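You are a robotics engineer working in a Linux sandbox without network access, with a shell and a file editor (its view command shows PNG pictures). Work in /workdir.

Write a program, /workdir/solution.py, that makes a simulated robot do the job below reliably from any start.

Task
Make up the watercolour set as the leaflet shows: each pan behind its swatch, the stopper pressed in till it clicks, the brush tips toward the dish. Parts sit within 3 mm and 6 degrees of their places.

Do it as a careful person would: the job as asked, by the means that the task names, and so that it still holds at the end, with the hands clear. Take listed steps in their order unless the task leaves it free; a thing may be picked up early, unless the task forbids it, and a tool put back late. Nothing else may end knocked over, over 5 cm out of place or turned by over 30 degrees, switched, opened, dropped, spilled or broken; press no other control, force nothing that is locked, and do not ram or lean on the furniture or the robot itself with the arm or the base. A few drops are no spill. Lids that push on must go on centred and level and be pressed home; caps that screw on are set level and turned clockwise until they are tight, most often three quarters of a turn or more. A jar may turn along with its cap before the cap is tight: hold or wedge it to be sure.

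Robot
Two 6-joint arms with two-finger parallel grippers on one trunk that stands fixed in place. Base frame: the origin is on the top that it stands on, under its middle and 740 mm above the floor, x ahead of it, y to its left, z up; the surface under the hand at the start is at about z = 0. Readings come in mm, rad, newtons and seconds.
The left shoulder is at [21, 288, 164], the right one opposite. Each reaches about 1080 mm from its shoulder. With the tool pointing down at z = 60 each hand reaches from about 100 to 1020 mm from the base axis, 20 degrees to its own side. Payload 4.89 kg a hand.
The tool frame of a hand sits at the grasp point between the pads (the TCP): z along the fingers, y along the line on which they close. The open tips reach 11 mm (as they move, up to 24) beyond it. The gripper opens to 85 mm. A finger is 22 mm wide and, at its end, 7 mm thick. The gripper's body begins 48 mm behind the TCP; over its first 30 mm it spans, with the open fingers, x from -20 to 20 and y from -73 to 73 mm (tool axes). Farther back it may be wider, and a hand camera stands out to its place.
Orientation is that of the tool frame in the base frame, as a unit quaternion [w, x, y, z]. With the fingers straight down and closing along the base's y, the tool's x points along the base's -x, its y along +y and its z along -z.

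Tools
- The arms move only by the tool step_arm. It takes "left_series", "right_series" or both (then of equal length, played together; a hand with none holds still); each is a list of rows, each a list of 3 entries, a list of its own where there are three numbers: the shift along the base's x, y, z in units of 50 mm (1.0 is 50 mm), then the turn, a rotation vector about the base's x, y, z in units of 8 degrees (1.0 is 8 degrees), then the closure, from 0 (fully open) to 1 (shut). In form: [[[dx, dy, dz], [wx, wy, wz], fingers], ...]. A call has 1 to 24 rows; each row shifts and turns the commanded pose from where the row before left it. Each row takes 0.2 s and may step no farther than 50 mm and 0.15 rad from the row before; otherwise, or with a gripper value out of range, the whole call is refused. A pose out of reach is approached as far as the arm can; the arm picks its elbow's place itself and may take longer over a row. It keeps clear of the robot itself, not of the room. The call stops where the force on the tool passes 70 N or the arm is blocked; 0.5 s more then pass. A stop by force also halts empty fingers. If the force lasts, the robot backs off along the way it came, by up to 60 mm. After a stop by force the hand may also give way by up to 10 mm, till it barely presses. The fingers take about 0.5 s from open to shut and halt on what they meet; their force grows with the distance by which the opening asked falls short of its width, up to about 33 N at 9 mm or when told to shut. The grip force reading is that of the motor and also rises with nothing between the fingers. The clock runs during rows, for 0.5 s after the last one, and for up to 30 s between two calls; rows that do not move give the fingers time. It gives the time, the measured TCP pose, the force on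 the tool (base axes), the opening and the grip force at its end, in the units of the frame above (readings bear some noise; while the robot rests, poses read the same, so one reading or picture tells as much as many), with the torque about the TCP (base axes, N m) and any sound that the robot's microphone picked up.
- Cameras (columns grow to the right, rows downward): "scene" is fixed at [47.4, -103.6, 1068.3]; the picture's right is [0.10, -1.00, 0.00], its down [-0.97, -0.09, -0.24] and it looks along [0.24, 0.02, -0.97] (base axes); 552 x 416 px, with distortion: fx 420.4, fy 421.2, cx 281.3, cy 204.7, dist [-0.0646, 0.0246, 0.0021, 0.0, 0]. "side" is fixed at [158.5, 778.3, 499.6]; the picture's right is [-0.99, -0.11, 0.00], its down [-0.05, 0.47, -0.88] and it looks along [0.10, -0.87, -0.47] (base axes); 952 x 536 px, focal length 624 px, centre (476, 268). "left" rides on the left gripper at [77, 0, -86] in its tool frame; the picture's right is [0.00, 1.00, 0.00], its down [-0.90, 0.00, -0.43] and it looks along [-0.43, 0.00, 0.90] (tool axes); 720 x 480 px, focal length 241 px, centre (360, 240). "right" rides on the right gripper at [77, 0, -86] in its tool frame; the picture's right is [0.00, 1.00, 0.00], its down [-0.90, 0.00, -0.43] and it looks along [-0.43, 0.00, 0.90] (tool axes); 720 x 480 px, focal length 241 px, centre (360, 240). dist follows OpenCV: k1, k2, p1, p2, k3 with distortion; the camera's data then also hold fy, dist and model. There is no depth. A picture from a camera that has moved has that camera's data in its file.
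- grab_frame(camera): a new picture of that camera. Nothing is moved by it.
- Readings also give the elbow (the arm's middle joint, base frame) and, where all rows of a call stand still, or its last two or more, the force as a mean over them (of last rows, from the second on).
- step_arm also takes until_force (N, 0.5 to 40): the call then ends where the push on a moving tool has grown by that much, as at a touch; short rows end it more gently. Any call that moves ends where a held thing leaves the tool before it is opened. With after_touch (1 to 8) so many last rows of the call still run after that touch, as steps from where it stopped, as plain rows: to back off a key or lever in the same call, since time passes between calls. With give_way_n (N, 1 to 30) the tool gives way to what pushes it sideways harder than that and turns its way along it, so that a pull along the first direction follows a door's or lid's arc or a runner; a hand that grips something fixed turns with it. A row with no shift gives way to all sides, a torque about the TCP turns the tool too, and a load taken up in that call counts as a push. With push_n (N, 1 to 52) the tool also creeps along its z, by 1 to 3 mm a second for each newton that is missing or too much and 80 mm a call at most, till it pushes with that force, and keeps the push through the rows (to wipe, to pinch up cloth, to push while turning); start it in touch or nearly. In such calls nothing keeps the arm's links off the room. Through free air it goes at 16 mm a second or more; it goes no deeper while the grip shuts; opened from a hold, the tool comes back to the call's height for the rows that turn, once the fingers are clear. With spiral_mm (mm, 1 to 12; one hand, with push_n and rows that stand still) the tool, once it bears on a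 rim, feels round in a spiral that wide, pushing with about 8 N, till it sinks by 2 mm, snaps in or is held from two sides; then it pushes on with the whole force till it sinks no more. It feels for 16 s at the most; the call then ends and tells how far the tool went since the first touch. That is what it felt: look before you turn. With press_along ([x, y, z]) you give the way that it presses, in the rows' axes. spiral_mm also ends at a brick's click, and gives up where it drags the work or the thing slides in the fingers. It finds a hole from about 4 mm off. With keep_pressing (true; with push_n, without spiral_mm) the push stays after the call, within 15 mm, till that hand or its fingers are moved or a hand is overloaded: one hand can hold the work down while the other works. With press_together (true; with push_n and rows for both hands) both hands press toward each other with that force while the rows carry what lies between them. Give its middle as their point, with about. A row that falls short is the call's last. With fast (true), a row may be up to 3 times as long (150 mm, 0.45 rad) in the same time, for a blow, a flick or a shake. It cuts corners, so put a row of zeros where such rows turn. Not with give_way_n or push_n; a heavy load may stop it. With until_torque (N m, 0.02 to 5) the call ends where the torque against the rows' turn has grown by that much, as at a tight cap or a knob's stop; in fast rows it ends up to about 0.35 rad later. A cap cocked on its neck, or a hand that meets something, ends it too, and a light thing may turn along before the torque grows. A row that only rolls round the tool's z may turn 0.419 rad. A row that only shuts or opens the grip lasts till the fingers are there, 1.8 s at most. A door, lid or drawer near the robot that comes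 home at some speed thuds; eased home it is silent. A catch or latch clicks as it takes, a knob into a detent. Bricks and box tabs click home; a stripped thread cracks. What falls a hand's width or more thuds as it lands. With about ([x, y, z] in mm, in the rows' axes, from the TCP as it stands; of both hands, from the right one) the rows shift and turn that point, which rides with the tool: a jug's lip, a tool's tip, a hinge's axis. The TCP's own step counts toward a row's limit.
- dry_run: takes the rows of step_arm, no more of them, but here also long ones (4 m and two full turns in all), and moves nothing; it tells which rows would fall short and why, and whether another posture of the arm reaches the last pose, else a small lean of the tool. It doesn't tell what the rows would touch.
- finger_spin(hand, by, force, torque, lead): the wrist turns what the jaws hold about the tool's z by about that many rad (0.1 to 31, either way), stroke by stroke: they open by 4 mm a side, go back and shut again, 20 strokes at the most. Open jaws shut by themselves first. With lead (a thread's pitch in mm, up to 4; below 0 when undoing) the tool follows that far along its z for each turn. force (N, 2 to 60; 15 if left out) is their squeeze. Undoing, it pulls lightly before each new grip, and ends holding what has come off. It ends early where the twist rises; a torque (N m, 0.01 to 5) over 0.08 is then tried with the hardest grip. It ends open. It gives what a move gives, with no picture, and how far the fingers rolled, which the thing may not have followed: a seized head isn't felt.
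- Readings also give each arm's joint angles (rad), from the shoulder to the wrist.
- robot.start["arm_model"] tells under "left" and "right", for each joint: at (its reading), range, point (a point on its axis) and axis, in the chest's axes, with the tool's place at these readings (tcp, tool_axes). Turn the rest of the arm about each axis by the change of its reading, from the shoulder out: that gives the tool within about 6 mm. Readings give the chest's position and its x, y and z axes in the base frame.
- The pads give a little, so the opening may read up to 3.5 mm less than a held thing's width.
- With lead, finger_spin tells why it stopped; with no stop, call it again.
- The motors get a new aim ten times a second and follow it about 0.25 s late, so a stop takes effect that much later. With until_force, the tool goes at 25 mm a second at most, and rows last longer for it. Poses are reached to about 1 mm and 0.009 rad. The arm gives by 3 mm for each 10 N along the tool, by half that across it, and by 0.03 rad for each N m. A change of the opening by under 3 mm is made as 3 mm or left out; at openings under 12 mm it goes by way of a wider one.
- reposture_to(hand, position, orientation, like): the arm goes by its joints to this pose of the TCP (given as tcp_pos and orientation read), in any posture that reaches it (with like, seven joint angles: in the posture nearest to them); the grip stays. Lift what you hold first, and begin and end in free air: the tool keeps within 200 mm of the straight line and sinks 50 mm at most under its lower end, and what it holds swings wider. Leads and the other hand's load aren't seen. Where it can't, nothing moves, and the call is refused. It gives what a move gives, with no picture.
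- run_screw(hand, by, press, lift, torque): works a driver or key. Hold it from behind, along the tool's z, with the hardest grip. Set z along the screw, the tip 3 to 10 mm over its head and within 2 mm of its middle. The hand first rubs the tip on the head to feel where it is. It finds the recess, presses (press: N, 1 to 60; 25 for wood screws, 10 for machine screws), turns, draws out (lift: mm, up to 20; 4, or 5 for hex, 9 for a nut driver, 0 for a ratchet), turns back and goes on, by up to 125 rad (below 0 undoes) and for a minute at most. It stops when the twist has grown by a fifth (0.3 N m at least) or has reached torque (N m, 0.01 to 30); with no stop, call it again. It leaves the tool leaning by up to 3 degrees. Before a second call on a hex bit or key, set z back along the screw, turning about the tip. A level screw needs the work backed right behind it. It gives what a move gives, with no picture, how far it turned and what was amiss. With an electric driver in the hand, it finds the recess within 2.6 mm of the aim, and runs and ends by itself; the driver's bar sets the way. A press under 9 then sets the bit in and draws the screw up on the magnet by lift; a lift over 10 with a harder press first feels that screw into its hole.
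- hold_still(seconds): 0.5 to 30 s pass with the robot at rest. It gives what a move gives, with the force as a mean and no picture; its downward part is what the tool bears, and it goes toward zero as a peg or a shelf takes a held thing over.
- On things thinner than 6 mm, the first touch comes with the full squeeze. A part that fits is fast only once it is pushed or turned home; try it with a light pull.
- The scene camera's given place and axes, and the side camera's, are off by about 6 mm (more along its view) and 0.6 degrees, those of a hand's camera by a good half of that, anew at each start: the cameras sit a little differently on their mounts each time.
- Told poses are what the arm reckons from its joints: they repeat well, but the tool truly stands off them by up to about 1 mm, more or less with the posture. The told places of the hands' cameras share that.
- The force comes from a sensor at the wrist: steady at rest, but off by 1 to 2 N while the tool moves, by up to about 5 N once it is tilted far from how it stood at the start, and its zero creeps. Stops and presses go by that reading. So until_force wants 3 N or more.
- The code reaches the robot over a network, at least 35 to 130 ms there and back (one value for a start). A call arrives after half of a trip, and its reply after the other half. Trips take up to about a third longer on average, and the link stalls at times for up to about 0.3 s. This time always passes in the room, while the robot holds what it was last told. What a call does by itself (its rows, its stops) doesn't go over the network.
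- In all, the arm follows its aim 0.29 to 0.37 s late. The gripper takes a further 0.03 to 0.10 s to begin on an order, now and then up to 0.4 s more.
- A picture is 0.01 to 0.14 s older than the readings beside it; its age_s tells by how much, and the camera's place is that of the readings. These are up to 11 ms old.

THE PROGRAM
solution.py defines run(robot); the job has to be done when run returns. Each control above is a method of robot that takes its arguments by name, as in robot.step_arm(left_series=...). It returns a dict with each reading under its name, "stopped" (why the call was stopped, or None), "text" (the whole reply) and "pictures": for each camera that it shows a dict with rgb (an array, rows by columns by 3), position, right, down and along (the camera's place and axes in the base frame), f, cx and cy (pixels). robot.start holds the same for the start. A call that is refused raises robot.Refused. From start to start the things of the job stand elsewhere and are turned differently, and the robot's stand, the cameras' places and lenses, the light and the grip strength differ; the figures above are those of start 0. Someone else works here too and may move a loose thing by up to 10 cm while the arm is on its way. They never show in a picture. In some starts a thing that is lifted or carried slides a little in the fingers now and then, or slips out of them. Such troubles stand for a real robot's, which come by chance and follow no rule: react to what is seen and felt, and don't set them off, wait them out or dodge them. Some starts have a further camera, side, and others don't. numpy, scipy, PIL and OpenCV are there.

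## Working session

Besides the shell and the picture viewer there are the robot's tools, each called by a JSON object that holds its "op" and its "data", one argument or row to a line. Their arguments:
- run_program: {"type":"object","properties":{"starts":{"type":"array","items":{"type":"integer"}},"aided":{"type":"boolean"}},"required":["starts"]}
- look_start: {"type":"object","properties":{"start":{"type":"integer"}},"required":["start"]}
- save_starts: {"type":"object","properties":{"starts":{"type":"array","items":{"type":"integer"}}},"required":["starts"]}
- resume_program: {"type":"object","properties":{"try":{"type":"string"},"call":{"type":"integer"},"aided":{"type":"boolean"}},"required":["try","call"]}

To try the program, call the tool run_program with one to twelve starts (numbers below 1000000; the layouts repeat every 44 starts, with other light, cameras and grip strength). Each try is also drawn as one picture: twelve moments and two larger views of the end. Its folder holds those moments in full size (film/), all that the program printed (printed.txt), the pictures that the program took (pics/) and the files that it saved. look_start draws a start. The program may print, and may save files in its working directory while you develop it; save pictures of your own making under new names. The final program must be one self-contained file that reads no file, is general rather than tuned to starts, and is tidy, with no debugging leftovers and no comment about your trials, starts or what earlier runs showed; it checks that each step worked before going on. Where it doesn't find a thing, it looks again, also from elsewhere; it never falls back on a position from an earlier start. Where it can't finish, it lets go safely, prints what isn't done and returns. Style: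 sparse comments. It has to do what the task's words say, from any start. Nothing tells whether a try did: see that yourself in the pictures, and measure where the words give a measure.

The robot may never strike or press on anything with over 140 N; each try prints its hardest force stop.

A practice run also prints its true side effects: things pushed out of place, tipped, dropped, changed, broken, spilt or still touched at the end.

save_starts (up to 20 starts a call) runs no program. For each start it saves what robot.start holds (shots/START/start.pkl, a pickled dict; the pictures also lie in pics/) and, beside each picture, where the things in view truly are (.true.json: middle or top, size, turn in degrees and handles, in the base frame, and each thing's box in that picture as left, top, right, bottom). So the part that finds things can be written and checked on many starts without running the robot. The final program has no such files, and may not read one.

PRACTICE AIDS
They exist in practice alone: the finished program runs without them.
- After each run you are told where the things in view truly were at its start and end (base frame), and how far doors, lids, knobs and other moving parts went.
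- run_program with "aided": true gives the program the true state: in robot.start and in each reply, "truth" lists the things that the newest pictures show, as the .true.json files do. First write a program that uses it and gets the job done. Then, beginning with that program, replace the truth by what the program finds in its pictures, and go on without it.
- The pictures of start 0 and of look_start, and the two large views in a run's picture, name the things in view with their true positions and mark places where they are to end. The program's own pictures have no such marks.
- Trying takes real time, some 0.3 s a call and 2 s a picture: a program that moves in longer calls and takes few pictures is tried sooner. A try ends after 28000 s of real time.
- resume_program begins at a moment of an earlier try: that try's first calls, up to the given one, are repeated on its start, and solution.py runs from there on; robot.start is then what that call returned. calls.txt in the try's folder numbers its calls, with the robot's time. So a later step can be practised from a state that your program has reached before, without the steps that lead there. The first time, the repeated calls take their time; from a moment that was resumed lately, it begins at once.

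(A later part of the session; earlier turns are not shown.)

```bash
cd /workdir && cat src/d_edges.py src/e_find.py
```

```text
BLUE, LIGHT, RED = np.array([(0.1, 0.2, 0.7), (0.35, 0.45, 0.2), (0.5, -0.5, 0.0)])
ANY = np.zeros(3)


def edge_line(a, b, out, rise, step=2.0):
    """Rows of point, direction, outward normal, and the colour mix that rises outward."""
    a, b = np.array(a, float), np.array(b, float)
    n = max(2, int(norm(b - a) / step) + 1)
    return np.c_[np.linspace(a, b, n), np.tile(np.r_[unit(b - a), out, rise], (n, 1))]


def edge_box(x, y, z, w, h, rise, step=2.0, trim=2.0):
    rows = []
    for s in (1, -1):
        ex, ey = x + s * w / 2, y + s * h / 2
        rows.append(edge_line((ex, y - h / 2 + trim, z), (ex, y + h / 2 - trim, z), (s, 0, 0), rise, step))
        rows.append(edge_line((x - w / 2 + trim, ey, z), (x + w / 2 - trim, ey, z), (0, s, 0), rise, step))
    return np.concatenate(rows)


def edge_circle(x, y, z, r, rise, n=48):
    a = np.arange(n) * 2 * PI / n
    out = np.c_[np.cos(a), np.sin(a), np.zeros(n)]
    return np.c_[[x, y, z] + r * out, np.cross(UP, out), out, np.tile(rise, (n, 1))]


def edge_silhouette(view, pose, solid):
    """The outline of a convex solid as this view sees it."""
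    eye = pose.inv()(view.C)
    hull = solid[cv2.convexHull(view.project(pose(solid)).astype(np.float32), returnPoints=False).ravel()]
    rows = []
    for a, b in zip(hull, np.roll(hull, -1, 0)):
        out = unit(np.cross(b - a, a - eye))
        n = max(1, round(norm(b - a) / 2.5))
        points = a + (np.arange(n)[:, None] + 0.5) / n * (b - a)
        rows.append(np.c_[points, np.tile(np.r_[unit(b - a), out * np.sign(out @ (a - solid.mean(0))), ANY], (n, 1))])
    return np.concatenate(rows)


def cylinder(r, z0, z1):
    return np.concatenate([edge_circle(0, 0, z, r, ANY, 40)[:, :3] for z in (z0, z1)])


def tray_outline():
    return edge_box(0, 0, TRAY_TOP, *TRAY_SIZE[:2], (-1, 0, 0), 6, 5)


def tray_edges():
    rows = [tray_outline()]
    for x, y in WELLS:
        rows.append(edge_box(x, y, TRAY_TOP, 21.1, 32.2, (0.6, 0.4, 0), 5, 4))
        rows.append(edge_box(x + 0.1, y + SWATCH_OFFSET, TRAY_TOP + 0.4, 19.0, 8.2, BLUE, 3, 2.5))
    rows += [edge_box(x, y, TRAY_TOP, 15.0, 62.9, (0.6, 0.4, 0), 4, 3) for x, y in SLOTS]
    rows.append(edge_circle(*POT_RECESS, TRAY_TOP, 20.7, (0.6, 0.4, 0), 32))
    rows.append(edge_circle(*DISH_RECESS, TRAY_TOP, 24.7, (0.6, 0.4, 0), 32))
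    return np.concatenate(rows)


@dataclass
class Matches:
    view: View
    points: np.ndarray
    pixels: np.ndarray
    normals: np.ndarray
    sought: int

    def linearise(self, pose):
        """Misses in pixels, their slope by the points' places in the camera's frame, and those places."""
        q = self.view.local(pose(self.points))
        miss = ((q[:, :2] / q[:, 2:] * self.view.f + self.view.c - self.pixels) * self.normals).sum(1)
        g = self.normals * self.view.f / q[:, 2:]
        return miss, np.c_[g, -(g * q[:, :2]).sum(1) / q[:, 2]], q

    def agreeing(self, pose):
        """How many points lie on their edges, allowing for the glare that widens bright things."""
        miss = self.linearise(pose)[0]
        return max(int((np.abs(miss - glare) < 0.9).sum()) for glare in (-0.4, 0, 0.4))


def hue_first(step):
    """The colour mix that shows up a step between two colours, with its hue counting for more than a shadow."""
    level = step.mean(1, keepdims=True)
    return (level + 8 * (step - level)) / np.maximum(np.hypot(2.4 * level, 4 * norm(step - level)[:, None]), 1e-6)


def match_edges(view, edges, pose, reach, least=0.05):
    """Looks for each edge point across its edge, up to reach pixels from where the pose puts it."""
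    P = pose(edges[:, :3])
    seen = view.sees(P)
    edges, P = edges[seen], P[seen]
    uv = view.project(P)
    if not len(P):
        return Matches(view, P, uv, uv, 0)
    along = unit(view.project(P + 0.1 * edges[:, 3:6] @ pose.R.T) - uv)
    across = along[:, ::-1] * [-1, 1]
    outward = ((view.project(P + 0.1 * edges[:, 6:9] @ pose.R.T) - uv) * across).sum(1)
    across *= np.where(outward < 0, -1, 1)[:, None]
    s = np.arange(-reach - 1, reach + 1.01, 0.5)
    line = uv[:, None] + s[None, :, None] * across[:, None]
    profile = sum(view.sample(line + k * along[:, None]) for k in (-1.2, 0, 1.2)) / 3
    step = profile[:, -3:].mean(1) - profile[:, :3].mean(1)
    mix = np.where(edges[:, 9:].any(1, keepdims=True), edges[:, 9:], hue_first(step))
    profile = (profile * mix[:, None]).sum(2)
    slope = profile[:, 2:] - profile[:, :-2]
    a, b, c = slope[:, :-2], slope[:, 1:-1], slope[:, 2:]
    s = s[2:-2]
    strength = np.where((b >= a) & (b >= c), b, -1)
    i = (strength * (1 - 0.5 * (s / reach) ** 2)).argmax(1)
    a, b, c, strength = (m[np.arange(len(i)), i] for m in (a, b, c, strength))
    offset = s[i] + 0.25 * (a - c) / np.minimum(a - 2 * b + c, -1e-6)
    ok = strength > least
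    return Matches(view, edges[ok, :3], (uv + offset[:, None] * across)[ok], across[ok], len(edges))


def robust(miss, scale):
    return 1 / (1 + (miss / scale) ** 2) ** 2


@dataclass
class Fit:
    pose: Pose
    support: float
    count: int


def fit_pose(views, edges_of, start, leeway, reaches, axes=np.eye(3), pivot=(0, 0, 0), least=0.05):
    """Refines a pose on edges. leeway: how far it may well be off, in shifts and turns on the given axes."""
    pose, prior = start, np.diag(1 / np.asarray(leeway, float) ** 2)
    for reach in reaches:
        matches = [match_edges(v, edges_of(v, pose), pose, reach, least) for v in views]
        for scale in (reach, max(0.8, reach / 2), max(0.8, reach / 4)):
            centre = pose(pivot)
            away = np.r_[(centre - start(pivot)) @ axes, rotvec(pose.R @ start.R.T) @ axes]
            H, b = prior.copy(), prior @ away
            for m in matches:
                miss, g, _ = m.linearise(pose)
                g = g @ m.view.camera.R.T
                J = np.c_[g @ axes, np.cross(pose(m.points) - centre, g) @ axes]
                w = robust(miss, scale) / max(0.7, scale / 2) ** 2
                H += J.T @ (J * w[:, None])
                b += J.T @ (w * miss)
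            step = -np.linalg.solve(H, b)
            turn = rot(axes @ step[3:])
            pose = Pose(centre + axes @ step[:3] + turn @ (pose.p - centre), turn @ pose.R)
    count = sum(m.agreeing(pose) for m in matches)
    sought = sum(m.sought for m in matches)
    return Fit(pose, count / max(sought, 1), count)


def calibrate(views, tray, mounts):
    """Finds how each camera truly sits on its hand, along with the tray's pose, from views of the tray."""
    outline, edges = tray_outline(), tray_edges()
    mounts = {h: m.copy() for h, m in mounts.items()}
    prior = np.r_[np.full(3, 1e-6), np.tile(1 / np.array([4, 4, 4, 0.007, 0.007, 0.007]) ** 2, 2)]
    for turn, reach in enumerate((14, 10, 6, 4, 3, 2, 2)):
        matches = [match_edges(v, outline if turn < 3 else edges, tray, reach) for v in views]
        for scale in (reach, max(1, reach / 2), max(1, reach / 4)):
            H, b = np.diag(prior), prior * np.r_[0, 0, 0, mounts['left'], mounts['right']]
            for m in matches:
                miss, g, q = m.linearise(tray)
                world = g @ m.view.camera.R.T
                J = np.zeros((len(miss), 15))
                J[:, :3] = np.c_[world[:, :2], np.cross(tray(m.points) - tray.p, world)[:, 2]]
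                k = 3 + 6 * HANDS.index(m.view.hand)
                J[:, k:k + 6] = -np.c_[g, np.cross(q, g)]
                w = robust(miss, scale) / 9
                H += J.T @ (J * w[:, None])
                b += J.T @ (w * miss)
            step = -np.linalg.solve(H, b)
            tray = flat(tray.p[0] + step[0], tray.p[1] + step[1], 0, tray.yaw + step[2])
            mounts = {h: mounts[h] + step[3 + 6 * i:9 + 6 * i] for i, h in enumerate(HANDS)}
            for v in views:
                v.set_mount(mounts[v.hand])
    return tray, mounts


def mean_colour(views, points):
    total, weight = np.zeros(3), 1e-12
    for v in views:
        w = v.sees(points) * (200 / norm(points - v.C)) ** 6
        total, weight = total + w @ np.log(v.sample(v.project(points))), weight + w.sum()
    return total / weight


def colour_gap(a, b):
    """How unlike two paints are; brightness counts for less than hue, and dark channels for less than bright ones."""
    d = 2 * (np.logaddexp(a, 0) - np.logaddexp(b, 0))
    level = d.mean(-1, keepdims=True)
    return np.hypot(norm(d - level), 0.35 * level[..., 0])


def swatch_colours(views, tray):
    return np.array([mean_colour(views, tray(corners((x - 5, x, x + 5), y + SWATCH_OFFSET + np.array([-1, 1]),
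                                                     (TRAY_TOP,)))) for x, y in WELLS])


def find_tray(views):
    top = TopView(views, (0, -480, 720, 480), TRAY_TOP, 5)
    wood = top.like(0.16, -0.32, 0.09)
    w, h, _ = TRAY_SIZE
    score, yaw = top.sweep(lambda box: 2 * box(0, 0, 0, w, h) - 1.5 * box(0, 0, 0, w + 40, h + 40), [wood],
                           np.radians(np.arange(0, 180, 4)))
    for _, x, y, yaw in top.peaks(score, yaw, 0.25, 100, 1):
        bare = corners(range(50, 125, 8), (-78, -4, 4, 78), (0,))
        both = [flat(x, y, 0, yaw), flat(x, y, 0, yaw + PI)]
        swatches = np.array([(u, v + SWATCH_OFFSET, 0) for u, v in WELLS])
        return max(both, key=lambda t: top.at(wood, t(bare)).mean() - top.at(wood, t(swatches)).mean())
    return None


def find_leaflet(views):
    """The pose of the middle of the leaflet's lower edge, with x pointing behind it."""
    top = TopView(views, (250, -520, 720, 520), 4, 3)
    paper, w = top.like(0, -0.02, 0.06) * (top.light > 0.1), LEAFLET_WIDTH

    def score(box):
        ends = np.maximum(*[box(0, 8, s * (w / 2 + 20), 9, 20) for s in (1, -1)])
        return box(0, 8, 0, 9, w) - box(0, -10, 0, 9, w) - 0.3 * ends

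    for _, x, y, yaw in top.peaks(*top.sweep(score, [paper], np.radians(np.arange(-40, 41, 1.5))), 0.3, 100, 1):
        run = np.array([1 / math.tan(LEAFLET_SLOPE), 0, 1])
        left, right = np.array([0, w / 2, 6]), np.array([0, -w / 2, 6])
        edges = np.r_[edge_line(left, right, (-1, 0, 0), -BLUE, 8),
                      edge_line(left, left + 150 * run, (0, 1, 0), -BLUE, 8),
                      edge_line(right, right + 150 * run, (0, -1, 0), -BLUE, 8)]
        return fit_pose(views, lambda v, p: edges, flat(x, y, 0, yaw), ON_TABLE * 5, (14, 8, 4)).pose
    return None


def find_bounds(views):
    """How far the table top is seen to go, ahead and to the right."""
    top = TopView(views, (100, -760, 860, 400), 0, 4)
    table = top.table > 0.4
    rows = np.nonzero(table[:, :100].mean(1) > 0.3)[0]
    right = top.origin[1] + top.res * rows.min() if len(rows) else RIGHT_WALL
    columns = np.nonzero(table[int((right + 20 - top.origin[1]) / top.res):].mean(0) > 0.12)[0]
    return top.origin[0] + top.res * columns.max() if len(columns) else FAR_WALL, right


def style(leans, along=0.0, up=0.0):
    return [(math.radians(lean), np.array([along, 0, up])) for lean in leans]


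class Kind:
    """What a sort of part looks like and how it is held.

    period: the turn after which it looks the same (0 if round). seen_at, res, least: the height, grain and least
    score of the top view in which it is sought. grip: where the finger tips go. turns: the ways round to grip it.
    styles: batches of the tool's lean and the grip's offset, in the order in which they are tried. sway: how far
    it is likely to swing in the grip. entry: how deep it goes into its place. needs: what it rests on there.
    """
    period, turns, entry, sway = 0, np.arange(24) * PI / 12, 6.0, 0.003
    paint, needs, leeway, frame = np.zeros((1, 3)), None, ANYHOW, flat(0, 0)
    styles = [style([0, -12, 12]), style([-24, 22]), style([0, -12], up=3.8), style([-36]), style([-48])]

    def __init__(self):
        self.upright = self
        rolls = {0: (0,), PI: (0, PI / 2), 2 * PI: ()}[self.period]
        self.fallen = [Fallen(self, PI / 2, roll) for roll in rolls] + [Fallen(self, PI, roll) for roll in rolls[:1]]

    def tint(self, top):
        return np.clip((top.white - 0.2) / 0.25, 0, 1)

    def spot(self, views, window, z, count):
        top = TopView(views, window, z + self.seen_at, self.res)
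        return [flat(x, y, z, yaw) for _, x, y, yaw in top.peaks(*self.score(top), self.least, 14, count)]

    def fit(self, views, pose, colour, leeway=ON_TABLE, reaches=(4, 3, 2), axes=np.eye(3)):
        return fit_pose(views, lambda v, p: self.edges(v, p, colour), pose, leeway, reaches, axes, self.grip)

    def shows_top(self, views, pose, colour):
        """Above 0 where the views bear out that the part's top is where a pose has it, below 0 where they deny it."""
        top = pose(self.size[2] * UP)
        facing = [v for v in views if v.sees(top[None])[0] and unit(v.C - top) @ pose.R[:, 2] > 0.2]
        return self.fit(facing, pose, colour, ANYHOW / 10, (2, 2)).support - 0.7 if facing else 0.0

    def width(self, turn):
        return self.size[int(abs(math.cos(turn)) > 0.5)]

    def hold(self, turn, lean, offset):
        """The tool's pose in the part's frame."""
        R, (x, _, z) = pointing_down(turn, lean), self.grip + offset
        low = z + 11 * abs(math.sin(lean))
        middle = min((low + self.size[2]) / 2, low + 8)
        ahead = (middle - low) / math.cos(lean) - tip_reach(self.width(turn))
        return Pose([x, 0, middle] + R[:, 2] * ahead, R)

    def ways_round(self, pose):
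        turns = {0: np.arange(12) * PI / 6, PI: (0, PI), 2 * PI: (0,)}[self.period]
        return [pose @ flat(0, 0, 0, turn) for turn in turns]

    def landings(self, goal, turn, lean):
        """The poses in which a grip may set the part down at a goal."""
        return self.ways_round(goal)

    def hull(self):
        x, y, z = self.size / 2
        return corners((-x, x), (-y, y), (0, 2 * z)) if self.period else cylinder(x, 0, 2 * z)

    def spheres(self):
        x, y, z = self.size / 2
        if not self.period:
            return np.c_[cylinder(x - 3, 3, 2 * z - 3)[::4], np.full(20, 3)]
        points = corners(*[np.linspace(3 - h, h - 3, 2 + int(h / 10)) for h in (x, y)], (3, 2 * z - 3))
        return np.c_[points, np.full(len(points), 3)]


class Fallen(Kind):
    """A part upside down, or on its side with its top toward x. It is righted by quarter turns of the hand."""
    res, least = 1.5, 0.35
    styles = [style([-50, 40, -56, 34]), style([0, -12, 12]), style([-24, 22, 0], up=4)]

    def __init__(self, upright, pitch, roll):
        R = rot([0, pitch, 0]) @ rz(roll)
        self.upright, self.size = upright, np.abs(R @ upright.size)
        self.grip, self.seen_at = self.size[2] / 2 * UP, self.size[2] - 0.15 * self.size[2] * (not upright.period)
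        self.frame = Pose(self.grip - R[:, 2] * upright.size[2] / 2, R)
        self.period = upright.period if pitch == PI else 2 * PI
        self.turns = upright.turns if pitch == PI else (0, PI, PI / 2, -PI / 2)

    def hull(self):
        return self.frame(self.upright.hull())

    def spheres(self):
        return carry(self.frame, self.upright.spheres())

    def edges(self, view, pose, colour):
        hull = self.hull()
        top = hull[hull[:, 2] > hull[:, 2].max() - 0.01]
        return np.concatenate([edge_silhouette(view, pose, solid) for solid in (hull, top) if len(solid) > 3])

    def score(self, top):
        w, h, _ = self.size * (1 if self.period else 0.9)

        def patch(box):
            around = [box(0, s * (w / 2 + 5), 0, 4, h) for s in (1, -1)]
            around += [box(0, 0, s * (h / 2 + 5), w, 4) for s in (1, -1)]
            return box(0, 0, 0, w - 2, h - 2) - np.mean(around, 0)

        return top.sweep(patch, [self.upright.tint(top)], np.radians(np.arange(0, 180, 10)))

    def hold(self, turn, lean, offset):
        R, slant = pointing_down(turn, lean), 0.95 if abs(lean) > 0.5 else abs(lean)
        room = min(self.size[2], self.width(turn + PI / 2)) if abs(lean) > 0.5 else self.size[2]
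        depth = min(6, (room / 2 - 2 - 11 * math.sin(slant)) / math.cos(slant)) - offset[2]
        return Pose(self.grip + R[:, 2] * (depth - tip_reach(self.width(turn))), R)

    def landings(self, goal, turn, lean):
        """A steep lean is for tipping the part toward upright. Its top never lands facing the robot's trunk."""
        R = np.eye(3)
        if abs(lean) > 0.5:
            R = rot(rz(turn)[:, 1] * math.copysign(PI / 2, lean))
            if (R @ self.frame.R)[2, 2] < self.frame.R[2, 2] + 0.5:
                return []
        tipped = Pose(-R @ self.grip * (1, 1, 0) - (self.hull() @ R[2]).min() * UP, R)
        poses = [goal @ flat(0, 0, 0, yaw) @ tipped for yaw in np.arange(8) * PI / 4]
        return [pose for pose in poses if (pose @ self.frame).R[0, 2] > -0.3]


class Pan(Kind):
    size, period = np.array([20, 31, 15.0]), PI
    grip, turns = (0, 0, 6.8), (0, PI, PI / 2, -PI / 2)
    seen_at, res, least = 15, 1.0, 0.15
    paint = corners((-4, 0, 4), (-9, -3, 3, 9), (15,))

    def edges(self, view, pose, colour):
        mix = np.maximum(2 - np.exp(colour), 0.05)
        return edge_box(0, 0, 15.3, 16.4, 27.4, mix / mix.sum(), 1.5)

    def score(self, top):
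        def rim(box):
            sides = [box(0, 9.1 * s, 0, 1, 25) - np.maximum(box(0, 5.5 * s, 0, 1, 21), box(0, 13 * s, 0, 1, 25))
                     for s in (1, -1)]
            sides += [box(0, 0, 14.6 * s, 15, 1) - np.maximum(box(0, 0, 11 * s, 11, 1), box(0, 0, 18.5 * s, 15, 1))
                      for s in (1, -1)]
            sides = np.minimum(sides, 0.4)
            return sides.mean(0) + sides.min(0)

        return top.sweep(rim, [top.white], np.radians(np.arange(0, 180, 7.5)))


class Rest(Kind):
    size, period = np.array([14, 62, 24.0]), PI
    grip, turns, sway = (0, 0, 8.5), (PI / 2, -PI / 2, 0, PI), 0.03
    seen_at, res, least = 22, 1.5, 0.15

    def edges(self, view, pose, colour):
        flats = [(-30, -24.5, 24), (-18.5, -11.5, 18), (-5.5, 5.5, 24), (11.5, 18.5, 18), (24.5, 30, 24)]
        rows = [edge_line((7 * s, a, z), (7 * s, b, z), (s, 0, 0), -BLUE, 1.5) for a, b, z in flats for s in (1, -1)]
        return np.concatenate(rows + [edge_line((-5, 31 * s, 24), (5, 31 * s, 24), (0, s, 0), -BLUE, 1.2)
                                      for s in (1, -1)])

    def score(self, top):
        def bar(box):
            inside = np.minimum.reduce([box(0, 0, y, 9, 17) for y in (-20, 0, 20)])
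            around = [box(0, 13 * s, 0, 4, 56) for s in (1, -1)] + [box(0, 0, 37 * s, 10, 4) for s in (1, -1)]
            return inside - 0.5 * np.mean(around, 0) - 0.5 * np.max(around, 0)

        return top.sweep(bar, [np.clip(top.white, -0.15, 0.6)], np.radians(np.arange(0, 180, 6)))


class Dish(Kind):
    size, grip = np.array([48, 48, 18.0]), (0, 0, 7.5)
    seen_at, res, least = 18, 1.0, 0.15

    def edges(self, view, pose, colour):
        return np.r_[edge_circle(0, 0, 18, 24, -BLUE, 60), edge_circle(0, 0, 18, 21, LIGHT, 40)]

    def score(self, top):
        white = np.clip(top.white, -0.15, 0.6)
        neutral = top.ring(top.like(0, 0, 0.06), 0, 22)
        return (top.ring(white, 21, 24) - top.ring(white, 26, 30)) * neutral, None


class Pot(Kind):
    size, grip = np.array([40, 40, 42.0]), (0, 0, 18.0)
    seen_at, res, least = 42, 1.0, 0.2

    def edges(self, view, pose, colour):
        return np.r_[edge_circle(0, 0, 42, 20, -BLUE), edge_circle(0, 0, 42, 17, LIGHT)]

    def tint(self, top):
        return top.like(-0.27, 0.14, 0.13)

    def score(self, top):
        rim = top.ring(top.light, 17, 20) - top.ring(top.light, 11, 15.5)
        return top.ring(self.tint(top), 0, 20) * (0.4 + np.clip(rim, 0, 1)), None


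class Stopper(Kind):
    size, grip, entry = np.array([40, 40, 20.0]), (0, 0, 8.5), PLUG
    seen_at, res, least, needs = 20, 1.5, 0.4, Pot
    head = np.r_[cylinder(20.5, 8, 19), cylinder(19.5, 19, 20)]

    def edges(self, view, pose, colour):
        return edge_silhouette(view, pose, self.head)

    def hull(self):
        return np.r_[cylinder(15, 0, 8), cylinder(20.7, 8, 20)]

    def tint(self, top):
        return top.like(0.2, -0.17, 0.09)

    def score(self, top):
        brown = self.tint(top)
        return top.ring(brown, 0, 19) - top.ring(brown, 23, 31), None


class Brush(Kind):
    size, period = np.array([154, 12, 12.0]), 2 * PI
    grip, turns, sway = (-22, 0, -4.0), (0, PI), 0.03
    styles = [style([0, -12, 12]), style([-24, 22]), style([0, -12], up=5.5), style([-36])]
    styles += [style([0, -12, 22, -24], along, 5.5) for along in (11, -11, 52, 30, -30, -46, 62)]
    seen_at, res, least, needs, leeway = 9, 1.5, 0.45, Rest, ANYHOW * (1, 1, 1, 0.001, 1, 1)
    handle = np.r_[cylinder(6, -75.5, 27.5), cylinder(4.5, -77, -76)][:, [2, 0, 1]] + [0, 0, 6]

    def edges(self, view, pose, colour):
        rows = edge_silhouette(view, pose, self.handle)
        arcs = [edge_circle(0, 0, x, 6.6, -RED, 28) for x in (27.5, 45)]
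        for arc, s in zip(arcs, (-1, 1)):
            arc[:, 6:9] = 0, 0, s
            arc[:, :9] = arc[:, [2, 0, 1, 5, 3, 4, 8, 6, 7]]
        arcs = np.concatenate(arcs)
        arcs = arcs[unit(arcs[:, 1:3]) @ unit((pose.inv()(view.C) - [0, 0, 6])[1:]) > 0.4]
        arcs[:, 2] += 6
        return np.r_[rows[rows[:, 0] < 24], arcs]

    def score(self, top):
        def stick(box):
            flanks = np.maximum(box(0, -25, 13, 90, 4), box(0, -25, -13, 90, 4))
            return 0.5 * (box(0, -25, 0, 100, 7) - flanks + box(1, 36, 0, 15, 7))

        return top.sweep(stick, [top.like(0.05, -0.43, 0.1), np.clip(top.red - 0.4, 0, 0.8) / 0.8],
                         np.radians(np.arange(0, 360, 5)))


KINDS = PAN, REST, DISH, POT, STOPPER, BRUSH = Pan(), Rest(), Dish(), Pot(), Stopper(), Brush()
```

```bash
cd /workdir && cat src/f_room.py src/g_arm.py
```

```text
CRUISE = 46.0
# Room to keep where it can be had: toward the two walls, the mast, the other arm, the shoulder, the leaflet, things.
COMFORT = np.array([14, 14, 22, 28, 33, 6, 0])


def block(pose, size, round_=False):
    """An upright obstacle as x, y, yaw, half sizes, corner radius and top."""
    halves = (0, 0, size[0] / 2) if round_ else (size[0] / 2, size[1] / 2, 0)
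    return (*pose.p[:2], pose.yaw, *halves, pose.p[2] + size[2])


def block_gaps(spheres, blocks):
    x, y, yaw, hx, hy, radius, top = np.asarray(blocks, float).T
    dx, dy, c, s = spheres[:, :1] - x, spheres[:, 1:2] - y, np.cos(yaw), np.sin(yaw)
    side = np.hypot(np.maximum(np.abs(c * dx + s * dy) - hx, 0), np.maximum(np.abs(c * dy - s * dx) - hy, 0))
    return np.hypot(np.maximum(side - radius, 0), np.maximum(spheres[:, 2:3] - top, 0)) - spheres[:, 3:]


@dataclass(eq=False)
class Part:
    name: str
    kind: Kind
    place: Pose
    colour: np.ndarray = None
    pose: Pose = None
    placed: bool = False
    doubted: bool = True

    @property
    def fallen(self):
        return self.kind is not self.kind.upright

    def block(self):
        solid = self.solid()
        pose = flat(*solid.mean(0)[:2], solid[:, 2].min(), self.pose.yaw)
        return block(pose, np.ptp(pose.inv()(solid), axis=0), not self.kind.period)

    def solid(self):
        return self.pose(self.kind.hull())

    def sits_right(self, pose, tray):
        off = (tray @ self.place).inv() @ pose
        turn = abs(wrap(off.yaw, self.kind.period)) if self.kind.period else 0
        return not self.fallen and norm(off.p[:2]) < 1.9 and abs(off.p[2]) < 2.5 and max(turn, off.tilt) < 0.07

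    def come_to_rest(self, pose):
        """Notes how the part lies on the table once it has been let go in a pose."""
        upright = self.kind.upright
        lies = [(kind, way @ kind.frame.inv()) for kind in (upright, *upright.fallen)
                for way in upright.ways_round(pose @ self.kind.frame)]
        self.kind, pose = min(lies, key=lambda lie: round(lie[1].tilt, 2))
        self.pose = flat(*pose(self.kind.size[2] / 2 * UP)[:2], 0, pose.yaw)


class Room:
    """What is known of the table and the things on it."""

    def __init__(self):
        self.far, self.right = FAR_WALL, RIGHT_WALL
        self.tray = self.leaflet = None
        self.stand, self.tray_doubted = [], False
        colours = 'yellow orange red pink purple blue teal green beige brown grey black'.split()
        self.parts = [Part(f'{c} pan', PAN, flat(*xy, FLOOR)) for c, xy in zip(colours, WELLS)]
        self.parts += [Part('pot', POT, flat(*POT_RECESS, FLOOR)), Part('dish', DISH, flat(*DISH_RECESS, FLOOR)),
                       Part('stopper', STOPPER, flat(*POT_RECESS, FLOOR + POT.size[2] - PLUG))]
        self.parts += [Part(f'{n} rest', REST, flat(*xy, FLOOR)) for n, xy in zip(('left', 'right'), SLOTS)]
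        self.parts += [Part(f'{n} brush', BRUSH, flat(*xy, NOTCH_FLOOR)) for n, xy in zip(('back', 'front'), NOTCHES)]

    def set_tray(self, tray):
        self.tray = flat(*tray.p[:2], 0, tray.yaw)
        for part in self.parts:
            if part.placed:
                part.pose = self.tray @ part.place

    def supports(self, part):
        return [p for p in self.parts if type(p.kind.upright) is part.kind.upright.needs]

    def colour_miss(self, part, colour):
        """Above 1 where a paint is too unlike a pan's, or much more like another pan's."""
        if part.colour is None:
            return 0.0
        gaps = colour_gap(colour, np.array([p.colour for p in self.parts if p.colour is not None]))
        return 3 * (2 * colour_gap(colour, part.colour) - gaps.min())

    def has_colour(self, part, view, pose):
        return part.fallen or self.colour_miss(part, mean_colour([view], pose(PAN.paint))) < 1

    def blocks(self, but=()):
        blocks = [block(flat(0, 0), (4000, 4000, 0))] + self.stand
        if self.tray is not None:
            blocks.append(block(self.tray, TRAY_SIZE))
        return np.array(blocks + [p.block() for p in self.parts if p.pose is not None and p not in but])

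    def on_tray(self, point, margin=0):
        return (np.abs(self.tray.inv()(point)[:2]) < np.array(TRAY_SIZE[:2]) / 2 + margin).all()

    def could_lie(self, kind, pose, others):
        """Whether a pose is neither sunk into the table, the tray or other parts, nor up in the air."""
        spheres = carry(pose, kind.spheres())
        low = (spheres[:, 2] - spheres[:, 3]).min()
        if any((block_gaps(spheres, [part.block()]) < -2.9).mean() > 0.2 for part in others):
            return False
        if self.on_tray(pose.p, -10):
            return low > FLOOR - 4
        leans_on_something = block_gaps(spheres, self.blocks([p for p in self.parts if p.doubted])[1:]).min() < 3
        return low > -3 and (low < 3 and pose.tilt < 0.1 or kind is BRUSH or leans_on_something)

    def free_spots(self, part, count):
        """Places on the bare table where a part can wait with room all round it, the best first."""
        spots = corners(range(140, 500, 20), range(-400, 401, 20), (0,))
        spheres = np.c_[spots, np.full(len(spots), max(part.kind.size) / 2)]
        clear = np.minimum(block_gaps(spheres, self.blocks([part])[1:]).min(1), self.leaflet_gaps(spheres) - 50)
        bases = cdist(spots[:, :2], [(21, 288), (21, -288), (0, 0)]) - (290, 290, 170)
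        score = np.minimum(clear, 45) + 0.3 * np.minimum(bases.min(1), 0) - 0.02 * norm(spots - self.tray.p)
        chosen = []
        for i in np.argsort(-score):
            if clear[i] > 18 and len(chosen) < count and all(norm(spots[i] - p.p) > 70 for p in chosen):
                chosen.append(Pose(spots[i], self.tray.R))
        return chosen

    def add_stand(self, brush):
        self.stand += [block(brush.at_height(0) @ flat(x, 0), size)
                       for x, size in ((-20, (98, 46, 8)), (-53, (13, 46, 26)), (9, (13, 46, 26)))]

    def leaflet_gaps(self, spheres):
        """Before the leaflet is found, all the table's far part counts as leaflet."""
        leaflet, width = (flat(360, 0), 2000) if self.leaflet is None else (self.leaflet, LEAFLET_WIDTH)
        x, y, z = leaflet.inv()(spheres[:, :3]).T
        face = np.maximum((z - 6) * math.cos(LEAFLET_SLOPE) - x * math.sin(LEAFLET_SLOPE), -x)
        outside = np.maximum([face, np.abs(y) - width / 2, z - LEAFLET_HEIGHT], 0)
        return np.hypot(np.maximum(outside[0], outside[2]), outside[1]) - spheres[:, 3]


class Space:
    """The free room of one arm, with the other arm standing still."""

    def __init__(self, room, arm, others, opening, but=(), load=None):
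        self.room, self.arm, self.others, self.blocks = room, arm, others, room.blocks(but)
        self.hand = hand_spheres(opening) if load is None else np.r_[hand_spheres(opening), load]

    def spare(self, q, pose, things=8.0):
        """The room to spare, beyond a margin, toward each sort of obstacle."""
        links, hand = self.arm.chain.links(q), carry(pose, self.hand)
        moving, tip = np.r_[links[5:], hand], np.r_[links[Chain.WRIST], hand]
        x, y, _, r = moving.T
        gaps = ((y - r).min() - self.room.right, self.room.far - (x + r).max(),
                gap(moving, MAST), gap(moving, self.others), gap(tip, links[Chain.SHOULDER]),
                self.room.leaflet_gaps(tip).min(), block_gaps(tip, self.blocks).min())
        return np.subtract(gaps, (8, 8, 4, 12, 12, things + 2, things))

    def fits(self, pose, things=8.0):
        q = self.arm.chain.inverse(pose)
        return -99.0 if q is None else self.spare(q, pose, things).min()

    def leg(self, a, b, least):
        """Poses from a to b, each a pair of joint angles and pose, by even joint motion at an even height."""
        (qa, pa), (qb, pb) = a, b
        n = max(1, math.ceil(max(norm(pb.p - pa.p) / 22, np.abs(qb - qa).max() / 0.07)))
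        straight = norm(pb.p - pa.p) < 130 and norm(rotvec(pb.R @ pa.R.T)) < 0.02
        poses = [None] * n
        for i in sorted(range(n), key=lambda i: (i + 1) % 5):
            t = (i + 1) / n
            q, p = qa + t * (qb - qa), pa.p + t * (pb.p - pa.p)
            poses[i] = Pose(p, pb.R) if straight or t == 1 else self.arm.chain.forward(q)[0].at_height(p[2])
            if (self.spare(q, poses[i]) < least).any():
                return None
        return poses[(n - 1) % 2::2]

    def shaft(self, end, floor, least):
        """The stops straight above and below an end of a route, from the cruising height up, as far as it is free."""
        pose, stops = end[1], []
        first = max(pose.p[2], floor)
        for heights in ([*np.arange(pose.p[2] + 20, first, 20), *(first + np.r_[0, 12, 30, 55, 85:400:45])],
                        np.arange(pose.p[2] - 45, floor, -45)):
            for z in heights:
                q = end[0] if z == pose.p[2] else self.arm.chain.inverse(pose.at_height(z))
                if q is None or (self.spare(q, pose.at_height(z)) < least).any():
                    break
                if z >= floor:
                    stops.append((abs(z - pose.p[2]), (q, pose.at_height(z))))
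        return stops

    def crossings(self, shafts, floor):
        """The stops of ways between two shafts: first the direct ones, shortest first, then some with a detour."""
        chain, rng = self.arm.chain, np.random.default_rng(0)
        pairs = sorted(itertools.product(*shafts), key=lambda pair: np.sort([stop[0] for stop in pair]) @ (1, 2))
        pairs = [(a, b) for (_, a), (_, b) in pairs]
        yield from pairs
        for k in range(120 if pairs else 0):
            a, b = pairs[rng.integers(len(pairs))]
            q = (a[0] + b[0]) / 2
            middle = chain.forward(q)[0].shifted((100 + k) * rng.uniform(-1, 1, 3))
            detour = chain.inverse(middle.at_height(max(floor, middle.p[2])))
            if detour is not None:
                detour[5] = q[5]
                yield a, (detour, chain.forward(detour)[0]), b

    def routes(self, start, goal, q=None, each=3):
        """Lists of legs that lead from start to goal: up as far as needed, across, and down."""
        chain = self.arm.chain
        ends = [(chain.inverse(start) if q is None else q, start), (chain.inverse(goal), goal)]
        if ends[0][0] is None or self.fits(goal, 0) < -1:
            return
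        floor = CRUISE + max((self.hand[:, 3] - self.hand[:, :3] @ pose.R[2]).max() for _, pose in ends)
        for wanted in (COMFORT, 0):
            least, found = np.minimum(np.minimum(self.spare(*ends[0]), self.spare(*ends[1])) - 2, wanted), 0
            across = np.r_[least[:-2], np.maximum(least[-2:], 0)]
            for stops in self.crossings([self.shaft(end, floor, least) for end in ends], floor):
                legs = [self.leg(a, b, across) for a, b in zip(stops, stops[1:])]
                if None not in legs:
                    rise = [[stops[0][1]]] if norm(stops[0][1].p - start.p) > 0.1 else []
                    yield rise + legs + ([[goal]] if norm(stops[-1][1].p - goal.p) > 0.1 else [])
                    found += 1
                    if found == each:
                        break
FULL_OPENING, PAD_GIVE = 85.2, 2.5


class Trouble(Exception):
    """A step did not come out as planned."""


class Lost(Trouble):
    """A thing was sought everywhere and not found."""


class Knocked(Exception):
    """An arm keeps running into something, so that going on would do harm."""


class Arm:
    """One arm: its readings, the pose that it was last told, and its camera."""

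    def __init__(self, robot, hand):
        start = robot.start
        self.robot, self.hand, self.side = robot, hand, 1 if hand == 'left' else -1
        self.chain = Chain(start['arm_model'][hand], start['chest position'], start['chest axes'])
        self.mount, self.gain, self.parked, self.clicked, self.knocks = np.zeros(6), None, None, False, 0
        self.read(start)
        self.aim, self.asked = self.pose, min(self.opening, FULL_OPENING)
        self.parks = [self.chain.point[0] * (1, 1, 0) + (r * math.cos(a), -self.side * r * math.sin(a), z)
                      for a, r, z in ((0.32, 390, 430), (1.66, 385, 620), (-0.8, 400, 430))]
        self.parks = [Pose(p, pointing_down(-self.side * a)) for p, a in zip(self.parks, (0, 1.3, -1.1))]

    def read(self, reply):
        w, x, y, z = reply[self.hand + '_orientation']
        self.pose = Pose(reply[self.hand + '_tcp_pos'], Rotation.from_quat([x, y, z, w]).as_matrix())
        self.q = np.array(reply[self.hand + '_joint angles'])[self.chain.keep]
        self.opening, self.clock = reply[self.hand + '_opening'], reply['t']
        self.clicked |= any(word in str(reply.get('heard')) for word in ('snap', 'click'))

    def body(self, pose=None):
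        q = self.q if pose is None else self.chain.inverse(pose)
        return np.r_[self.chain.links(q), carry(pose or self.pose, hand_spheres(FULL_OPENING))]

    def row(self, shift, turn):
        closure = float(np.clip(1 - self.asked / FULL_OPENING, 0, 1))
        return [(shift / 50).tolist(), (np.degrees(turn) / 8).tolist(), closure]

    def rows(self, poses, step, hold):
        rows = []
        for a, b in zip((self.aim, *poses), poses):
            shift, turn = b.p - a.p, rotvec(b.R @ a.R.T)
            n = max(1, math.ceil(max(norm(shift) / step, norm(turn) / 0.148)))
            rows += [self.row(shift / n, turn / n)] * n
        return rows + [self.row(np.zeros(3), np.zeros(3))] * hold

    def can_follow(self, legs):
        """Asks the robot whether the arm would get through these legs without falling short."""
        every = next(k for k in itertools.count(1) if sum(math.ceil(len(leg) / k) for leg in legs) <= 24)
        poses = [self.aim] + [pose for leg in legs for pose in leg[(len(leg) - 1) % every::every]]
        rows = [self.row(b.p - a.p, rotvec(b.R @ a.R.T)) for a, b in zip(poses, poses[1:])]
        try:
            reply = self.robot.dry_run(**{self.hand + '_series': rows})
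        except self.robot.Refused:
            return False
        dbg(*(['dry', reply['text'][:110]] if 'short' in reply['text'] else []))
        return not any('fall short' in key for key in reply)

    def move(self, *poses, opening=None, step=49, hold=0, **options):
        """Runs through the poses and returns why it stopped, if it did."""
        self.asked = self.asked if opening is None else opening
        self.parked = None
        rows = self.rows(poses, step, hold)
        for i in range(0, len(rows), 24):
            try:
                reply = self.robot.step_arm(**{self.hand + '_series': rows[i:i + 24]}, **options)
            except self.robot.Refused as refusal:
                raise Trouble(f'a move was refused: {refusal}') from refusal
            self.read(reply)
            why = reply['stopped'] or next((key for key in reply if 'out of reach' in key), None)
            if why:
                self.aim = self.pose
                return why
        if poses:
            self.aim = poses[-1].shifted(0.3 * (self.pose.p - poses[-1].p))
        return None

    def reach(self, *poses, **options):
        """A move that has to arrive."""
        stopped = self.move(*poses, **options)
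        if stopped:
            self.knocks += 'limit' in stopped or ('blocked' in stopped and 'near' not in stopped)
            raise Knocked(stopped) if self.knocks > 1 else Trouble(stopped)

    def rise_over_leaflet(self):
        if self.pose.p[2] < LEAFLET_HEIGHT + 70:
            self.reach(self.pose.at_height(LEAFLET_HEIGHT + 70), step=30)

    def settle(self, pose, within, tries=3):
        """Goes to a pose close by and takes out what the joints leave over."""
        self.reach(pose, step=15)
        for _ in range(tries - 1):
            miss = pose.p - self.pose.p
            if norm(miss * (1, 1, 0.4)) < within:
                break
            self.reach(Pose(self.aim.p + 0.6 * miss, pose.R))

    def picture(self, links, leaflet):
        picture = self.robot.grab_frame(camera=self.hand)['pictures'][self.hand]
        view = View(picture, self.hand, self.mount, self.opening + PAD_GIVE * (self.asked == 0), links, self.gain,
                    leaflet)
        self.gain = view.gain
        return view

    def correct_mount(self, rise):
        """Where a near picture shows the tray too high, the camera sits farther along its view than was thought."""
        self.mount = self.mount + [0, 0, 0.6 * np.clip(rise, -1, 1), 0, 0, 0]


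def camera_pose(at, yaw, lean):
    """The tool pose that puts the hand's camera at a point."""
    R = pointing_down(yaw, lean)
    return Pose(at - R @ CAMERA_AT, R)


def heading(tool):
    return math.atan2(-tool.R[0, 1], tool.R[1, 1])


def backed_off(tool, distance):
    return tool.shifted(-distance * tool.R[:, 2])
```

```bash
cd /workdir && cat src/h_eyes.py
```

```text
# Camera places for the left hand, as x, y, z, yaw and lean in degrees; the right hand's are mirrored.
SURVEY = [(290, 300, 310, 0, -25), (290, 290, 300, 0, 5), (290, 60, 300, 0, 5), (250, 20, 300, 0, -25),
          (300, -70, 230, 60, -8), (300, 70, 230, -80, -8)]
TABLE = (-40, -620, 680, 560)


def window_round(point, reach):
    return point[0] - reach, point[1] - reach, point[0] + reach, point[1] + reach


def in_window(pose, window):
    return ((pose.p[:2] > window[:2]) & (pose.p[:2] < window[2:])).all()


def nearest_views(views, point, count=4):
    point = np.asarray(point, float)
    return sorted((v for v in views if v.sees(point[None])[0]), key=lambda v: norm(v.C - point))[:count]


class Body:
    """Both arms in the room: moving about and looking."""

    def __init__(self, robot):
        self.arms = [Arm(robot, hand) for hand in HANDS]
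        self.active, self.room = self.arms[0], Room()

    def other(self, arm):
        return self.arms[arm is self.arms[0]]

    def travel(self, arm, goal, opening=None, but=(), load=None, step=49):
        widest = arm.opening if opening is None else max(opening, arm.opening)
        space = Space(self.room, arm, self.other(arm).body(), widest, but, load)
        legs = next(filter(arm.can_follow, space.routes(arm.pose, goal, arm.q)), None)
        if legs is None:
            raise Trouble(f'there is no free way for the {arm.hand} hand')
        for i, leg in enumerate(legs):
            arm.reach(*leg, step=step, opening=opening if i or len(legs) == 1 else None, hold=i == len(legs) - 1)

    def park(self, arm, park=0):
        """Takes an arm to one of its waiting places; the other arm makes way where it has to."""
        other = self.other(arm)
        for way in (None, *range(len(other.parks))):
            with suppress(Trouble):
                if arm.parked != park:
                    if way is not None and other.parked != way:
                        self.travel(other, other.parks[way])
                        other.parked = way
                    self.travel(arm, arm.parks[park])
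                    arm.parked = park
                return
        raise Trouble(f'the {arm.hand} arm cannot get out of the way')

    def use(self, arm, park=0):
        self.park(self.other(arm), park)
        self.active = arm

    def usable_parks(self, arm):
        """The places where the other arm can wait, its present one first, each with the room it takes."""
        other = self.other(arm)
        space = Space(self.room, other, arm.body()[:5], FULL_OPENING)
        order = sorted(range(len(other.parks)), key=lambda k: k != other.parked)
        return [(k, other.body(other.parks[k])) for k in order if space.fits(other.parks[k]) > 0]

    def look(self, arm):
        links = np.r_[arm.chain.links(arm.q)[:Chain.WRIST.start], self.other(arm).body(), MAST]
        return arm.picture(links, self.room.leaflet)

    def look_round(self):
        views = []
        for arm in (self.active, self.other(self.active)):
            self.use(arm)
            for x, y, z, yaw, lean in SURVEY:
                pose = camera_pose((x, y * arm.side, z), math.radians(yaw * arm.side), math.radians(lean))
                try:
                    self.travel(arm, pose, FULL_OPENING)
                    views.append(self.look(arm))
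                except Trouble as trouble:
                    print(f'One view left out: {trouble}')
        return views

    def look_at(self, point, distance, earlier=()):
        """A picture of a point from where it is in plain sight, and not from the side of the earlier views."""
        options = []
        for arm in self.arms:
            park, others = self.usable_parks(arm)[0]
            space = Space(self.room, arm, others, FULL_OPENING)
            for yaw, lean in itertools.product(np.arange(12) * PI / 6, np.radians([-22, -5, 12])):
                sight = rz(yaw) @ [math.sin(CAMERA_TILT + lean), 0, -math.cos(CAMERA_TILT + lean)]
                pose = camera_pose(point - distance * sight, yaw, lean)
                q = arm.chain.inverse(pose)
                if q is None or (space.spare(q, pose) < COMFORT / 2).any():
                    continue
                line = np.c_[point - np.linspace(25, distance, 12)[:, None] * sight, np.full(12, 15)]
                if min(gap(line, np.r_[others, MAST, arm.chain.links(q)[:Chain.WRIST.start]]),
                       self.room.leaflet_gaps(line).min() + 10) < 0:
                    continue
                alike = max((unit(point - v.C) @ sight for v in earlier), default=0)
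                cost = np.abs(q - arm.q).max() + 2 * (arm is not self.active) + 12 * max(alike - 0.8, 0) + lean
                options.append((cost, arm, park, pose))
        for _, arm, park, pose in sorted(options, key=lambda o: o[0])[:6]:
            try:
                self.use(arm, park)
                self.travel(arm, pose, FULL_OPENING)
                return [self.look(arm)]
            except Trouble:
                continue
        return []

    def locate_tray(self):
        """Looks round for the tray. Gives the views, and the cameras' true mounts as these show them."""
        views = []
        for _ in range(2):
            views += self.look_round()
            tray = find_tray(views)
            if tray is not None:
                tray, mounts = calibrate(views, tray, {arm.hand: arm.mount for arm in self.arms})
                self.room.set_tray(tray)
                self.room.tray_doubted = False
                return views, mounts
        raise Lost('the tray was not found')

    def survey(self):
        """Finds the tray, the cameras' true mounts, the leaflet, the walls and the parts."""
        room = self.room
        views, mounts = self.locate_tray()
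        for arm in self.arms:
            arm.mount = mounts[arm.hand]
        room.leaflet = find_leaflet(views)
        for view in views:
            view.leaflet = room.leaflet
            view.set_mount(view.mount)
        room.far, room.right = find_bounds(views)
        for part, colour in zip(room.parts, swatch_colours(views, room.tray)):
            part.colour = colour
        self.take_stock(views, TABLE, 0.5, laid_out=True)
        for part in room.parts:
            if part.kind is BRUSH and part.pose is not None and part.pose.p[2] > 0:
                room.add_stand(part.pose)

    def see_tray(self, view, near, solids=()):
        """The tray as this very picture shows it, round a point and apart from what stands in front."""
        room = self.room
        view = view.without([p.solid() for p in room.parts if p.placed] + list(solids))
        edges = tray_edges()
        edges = edges[norm(room.tray(edges[:, :3]) - near) < 170]
        for reaches in ((4, 2, 2), (10, 6, 3, 2), (20, 12, 6, 3, 2)):
            fit = fit_pose([view], lambda v, p: edges, room.tray, (3, 3, 1, 0.004, 0.004, 0.02), reaches,
                           pivot=room.tray.inv()(near))
            if fit.support > 0.7:
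                break
        dbg('  tray', fit.support, fit.count, fit.pose.p - room.tray.p, np.degrees(fit.pose.yaw - room.tray.yaw))
        if fit.support < 0.62:
            room.tray_doubted = True
            raise Trouble('the tray is not where it was')
        room.set_tray(fit.pose)
        return fit.pose

    def guesses(self, kind, views, window, laid_out):
        """Rough poses for loose things of one kind. As first laid out, they stand on the table or the brush stand."""
        room = self.room
        levels = [0.0, STAND_FLOOR] if kind is BRUSH else [0.0]
        poses = [room.tray @ p.place for p in room.parts if p.kind.upright is kind and not p.placed and not laid_out]
        wider = window + np.array([-1, -1, 1, 1]) * (max(kind.size) / 2 + 12)
        for z in levels if laid_out else (0.0, 9.0, TRAY_TOP, 28.0):
            for pose in kind.spot(views, wider, z, 30 if kind is PAN else 8):
                on_leaflet = room.leaflet is not None and room.leaflet_gaps(np.r_[pose.p[:2], 0, 0][None])[0] < 3
                if not on_leaflet and not (room.on_tray(pose.p) and (laid_out or z == 0)):
                    poses.append(pose)
        return [pose for pose in poses if in_window(pose, window)]

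    def sightings(self, kind, views, window, laid_out, known):
        """Things of one kind other than the known ones, each as its quality, pose and colour."""
        room, found, distinct = self.room, [], []
        levels = np.array([0.0, TRAY_TOP] + [p.place.p[2] for p in room.parts if p.kind.upright is kind])
        for pose in self.guesses(kind, views, window, laid_out):
            near = nearest_views(views, pose(kind.seen_at * UP))
            colour, fits = mean_colour(near, pose(kind.paint)), []
            if not laid_out and len(near) > 1:
                fit = kind.fit(near, pose, colour, kind.leeway, (5, 4, 3, 2), pose.R)
                level = levels[np.abs(levels - fit.pose.p[2]).argmin()]
                if fit.pose.tilt < 0.07 and abs(fit.pose.p[2] - level) < 2.5:
                    pose = flat(*fit.pose.p[:2], level, fit.pose.yaw)
                else:
                    fits.append((fit, 0.08))
            if pose.p[2] in levels:
                fits.append((kind.fit(near, pose, colour), 0))
            least = 0.66 if room.on_tray(pose.p) else 0.5
            found += [(fit.support - doubt, fit.pose, colour) for fit, doubt in fits
                      if fit.support - doubt > least and fit.count > 20 and room.could_lie(kind, fit.pose, known)]
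        for sighting in sorted(found, key=lambda s: -s[0]):
            if all(norm(sighting[1].p[:2] - s[1].p[:2]) > 14 for s in distinct):
                distinct.append(sighting)
        return distinct

    def take_stock(self, views, window, least=0.75, laid_out=False):
        """Brings the places of the loose parts in a window up to date, from sightings of some least quality."""
        for kind in KINDS:
            alike = [p for p in self.room.parts if p.kind.upright is kind]
            wanted = [p for p in alike if not p.placed and (p.doubted or in_window(p.pose, window))]
            if not wanted:
                continue
            found = self.sightings(kind, views, window, laid_out, [p for p in alike if p not in wanted])
            found = [sighting for sighting in found if sighting[0] > least]
            cost = np.full((len(wanted), len(found) + len(wanted)), 1.0)
            for (i, part), (j, (quality, pose, colour)) in itertools.product(enumerate(wanted), enumerate(found)):
                cost[i, j] = 0.5 * (1 - quality) + self.room.colour_miss(part, colour)
                if part.pose is not None:
                    cost[i, j] += 0.05 * min(norm(pose.p - part.pose.p) / 50, 1) - 0.1
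            for i, j in zip(*linear_sum_assignment(cost)):
                part = wanted[i]
                if j < len(found):
                    part.kind, part.pose, part.doubted = kind, found[j][1], False
                    if laid_out and kind is PAN:
                        part.colour = 0.4 * part.colour + 0.6 * found[j][2]
                    dbg('stock', part.name, part.pose.p, np.degrees(part.pose.yaw), np.degrees(part.pose.tilt), found[j][0], cost[i, j])
                elif not part.doubted:
                    part.doubted = len(nearest_views(views, part.pose(kind.size[2] * UP))) > 1

    def find_fallen(self, part, views, window):
        """Takes a part to be the best sighting of its sort on its side or upside down, if there is one."""
        upright = part.kind.upright
        known = [p for p in self.room.parts if p is not part and p.pose is not None and not p.doubted]
        found = [(quality, kind, pose) for kind in upright.fallen
                 for quality, pose, colour in self.sightings(kind, views, window, False, known)
                 if quality > 0.7 and upright.shows_top(views, pose, colour) <= 0]
        if found:
            _, kind, pose = max(found, key=lambda sighting: sighting[0])
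            ways = (pose, pose @ flat(0, 0, 0, PI))
            part.pose = max(ways, key=lambda way: upright.shows_top(views, way @ kind.frame, part.colour))
            part.kind, part.doubted = kind, False
            dbg('fallen', part.name, kind.size, part.pose.p, np.degrees(part.pose.yaw), np.degrees(part.pose.tilt), _, np.array([upright.shows_top(views, way @ kind.frame, part.colour) for way in ways]))

    def is_seen(self, part, views, window):
        self.take_stock(views, window)
        if part.doubted:
            self.find_fallen(part, views, window)
        return not part.doubted

    def search(self, part):
        """Looks for a part round the place where it was last, then all over the table."""
        views = []
        if part.pose is not None:
            point = np.r_[part.pose.p[:2], 10]
            for distance in (220, 220, 290):
                views += self.look_at(point, distance, views)
                if len(views) > 1 and self.is_seen(part, views, window_round(point, 150)):
                    return
        views += self.look_round()
        if self.is_seen(part, views, TABLE):
            return
        for x, y in itertools.product((370, 220, 520, 70), (-420, -250, -85, 85, 250, 420)):
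            point = np.array([x, y, 10.0])
            more = self.look_at(point, 240)
            views += more
            if more and self.is_seen(part, nearest_views(views, point, 3), window_round(point, 130)):
                return
        self.take_stock(views, TABLE, 0.55)
        if part.doubted:
            raise Lost(f'the {part.name} was not found')
```

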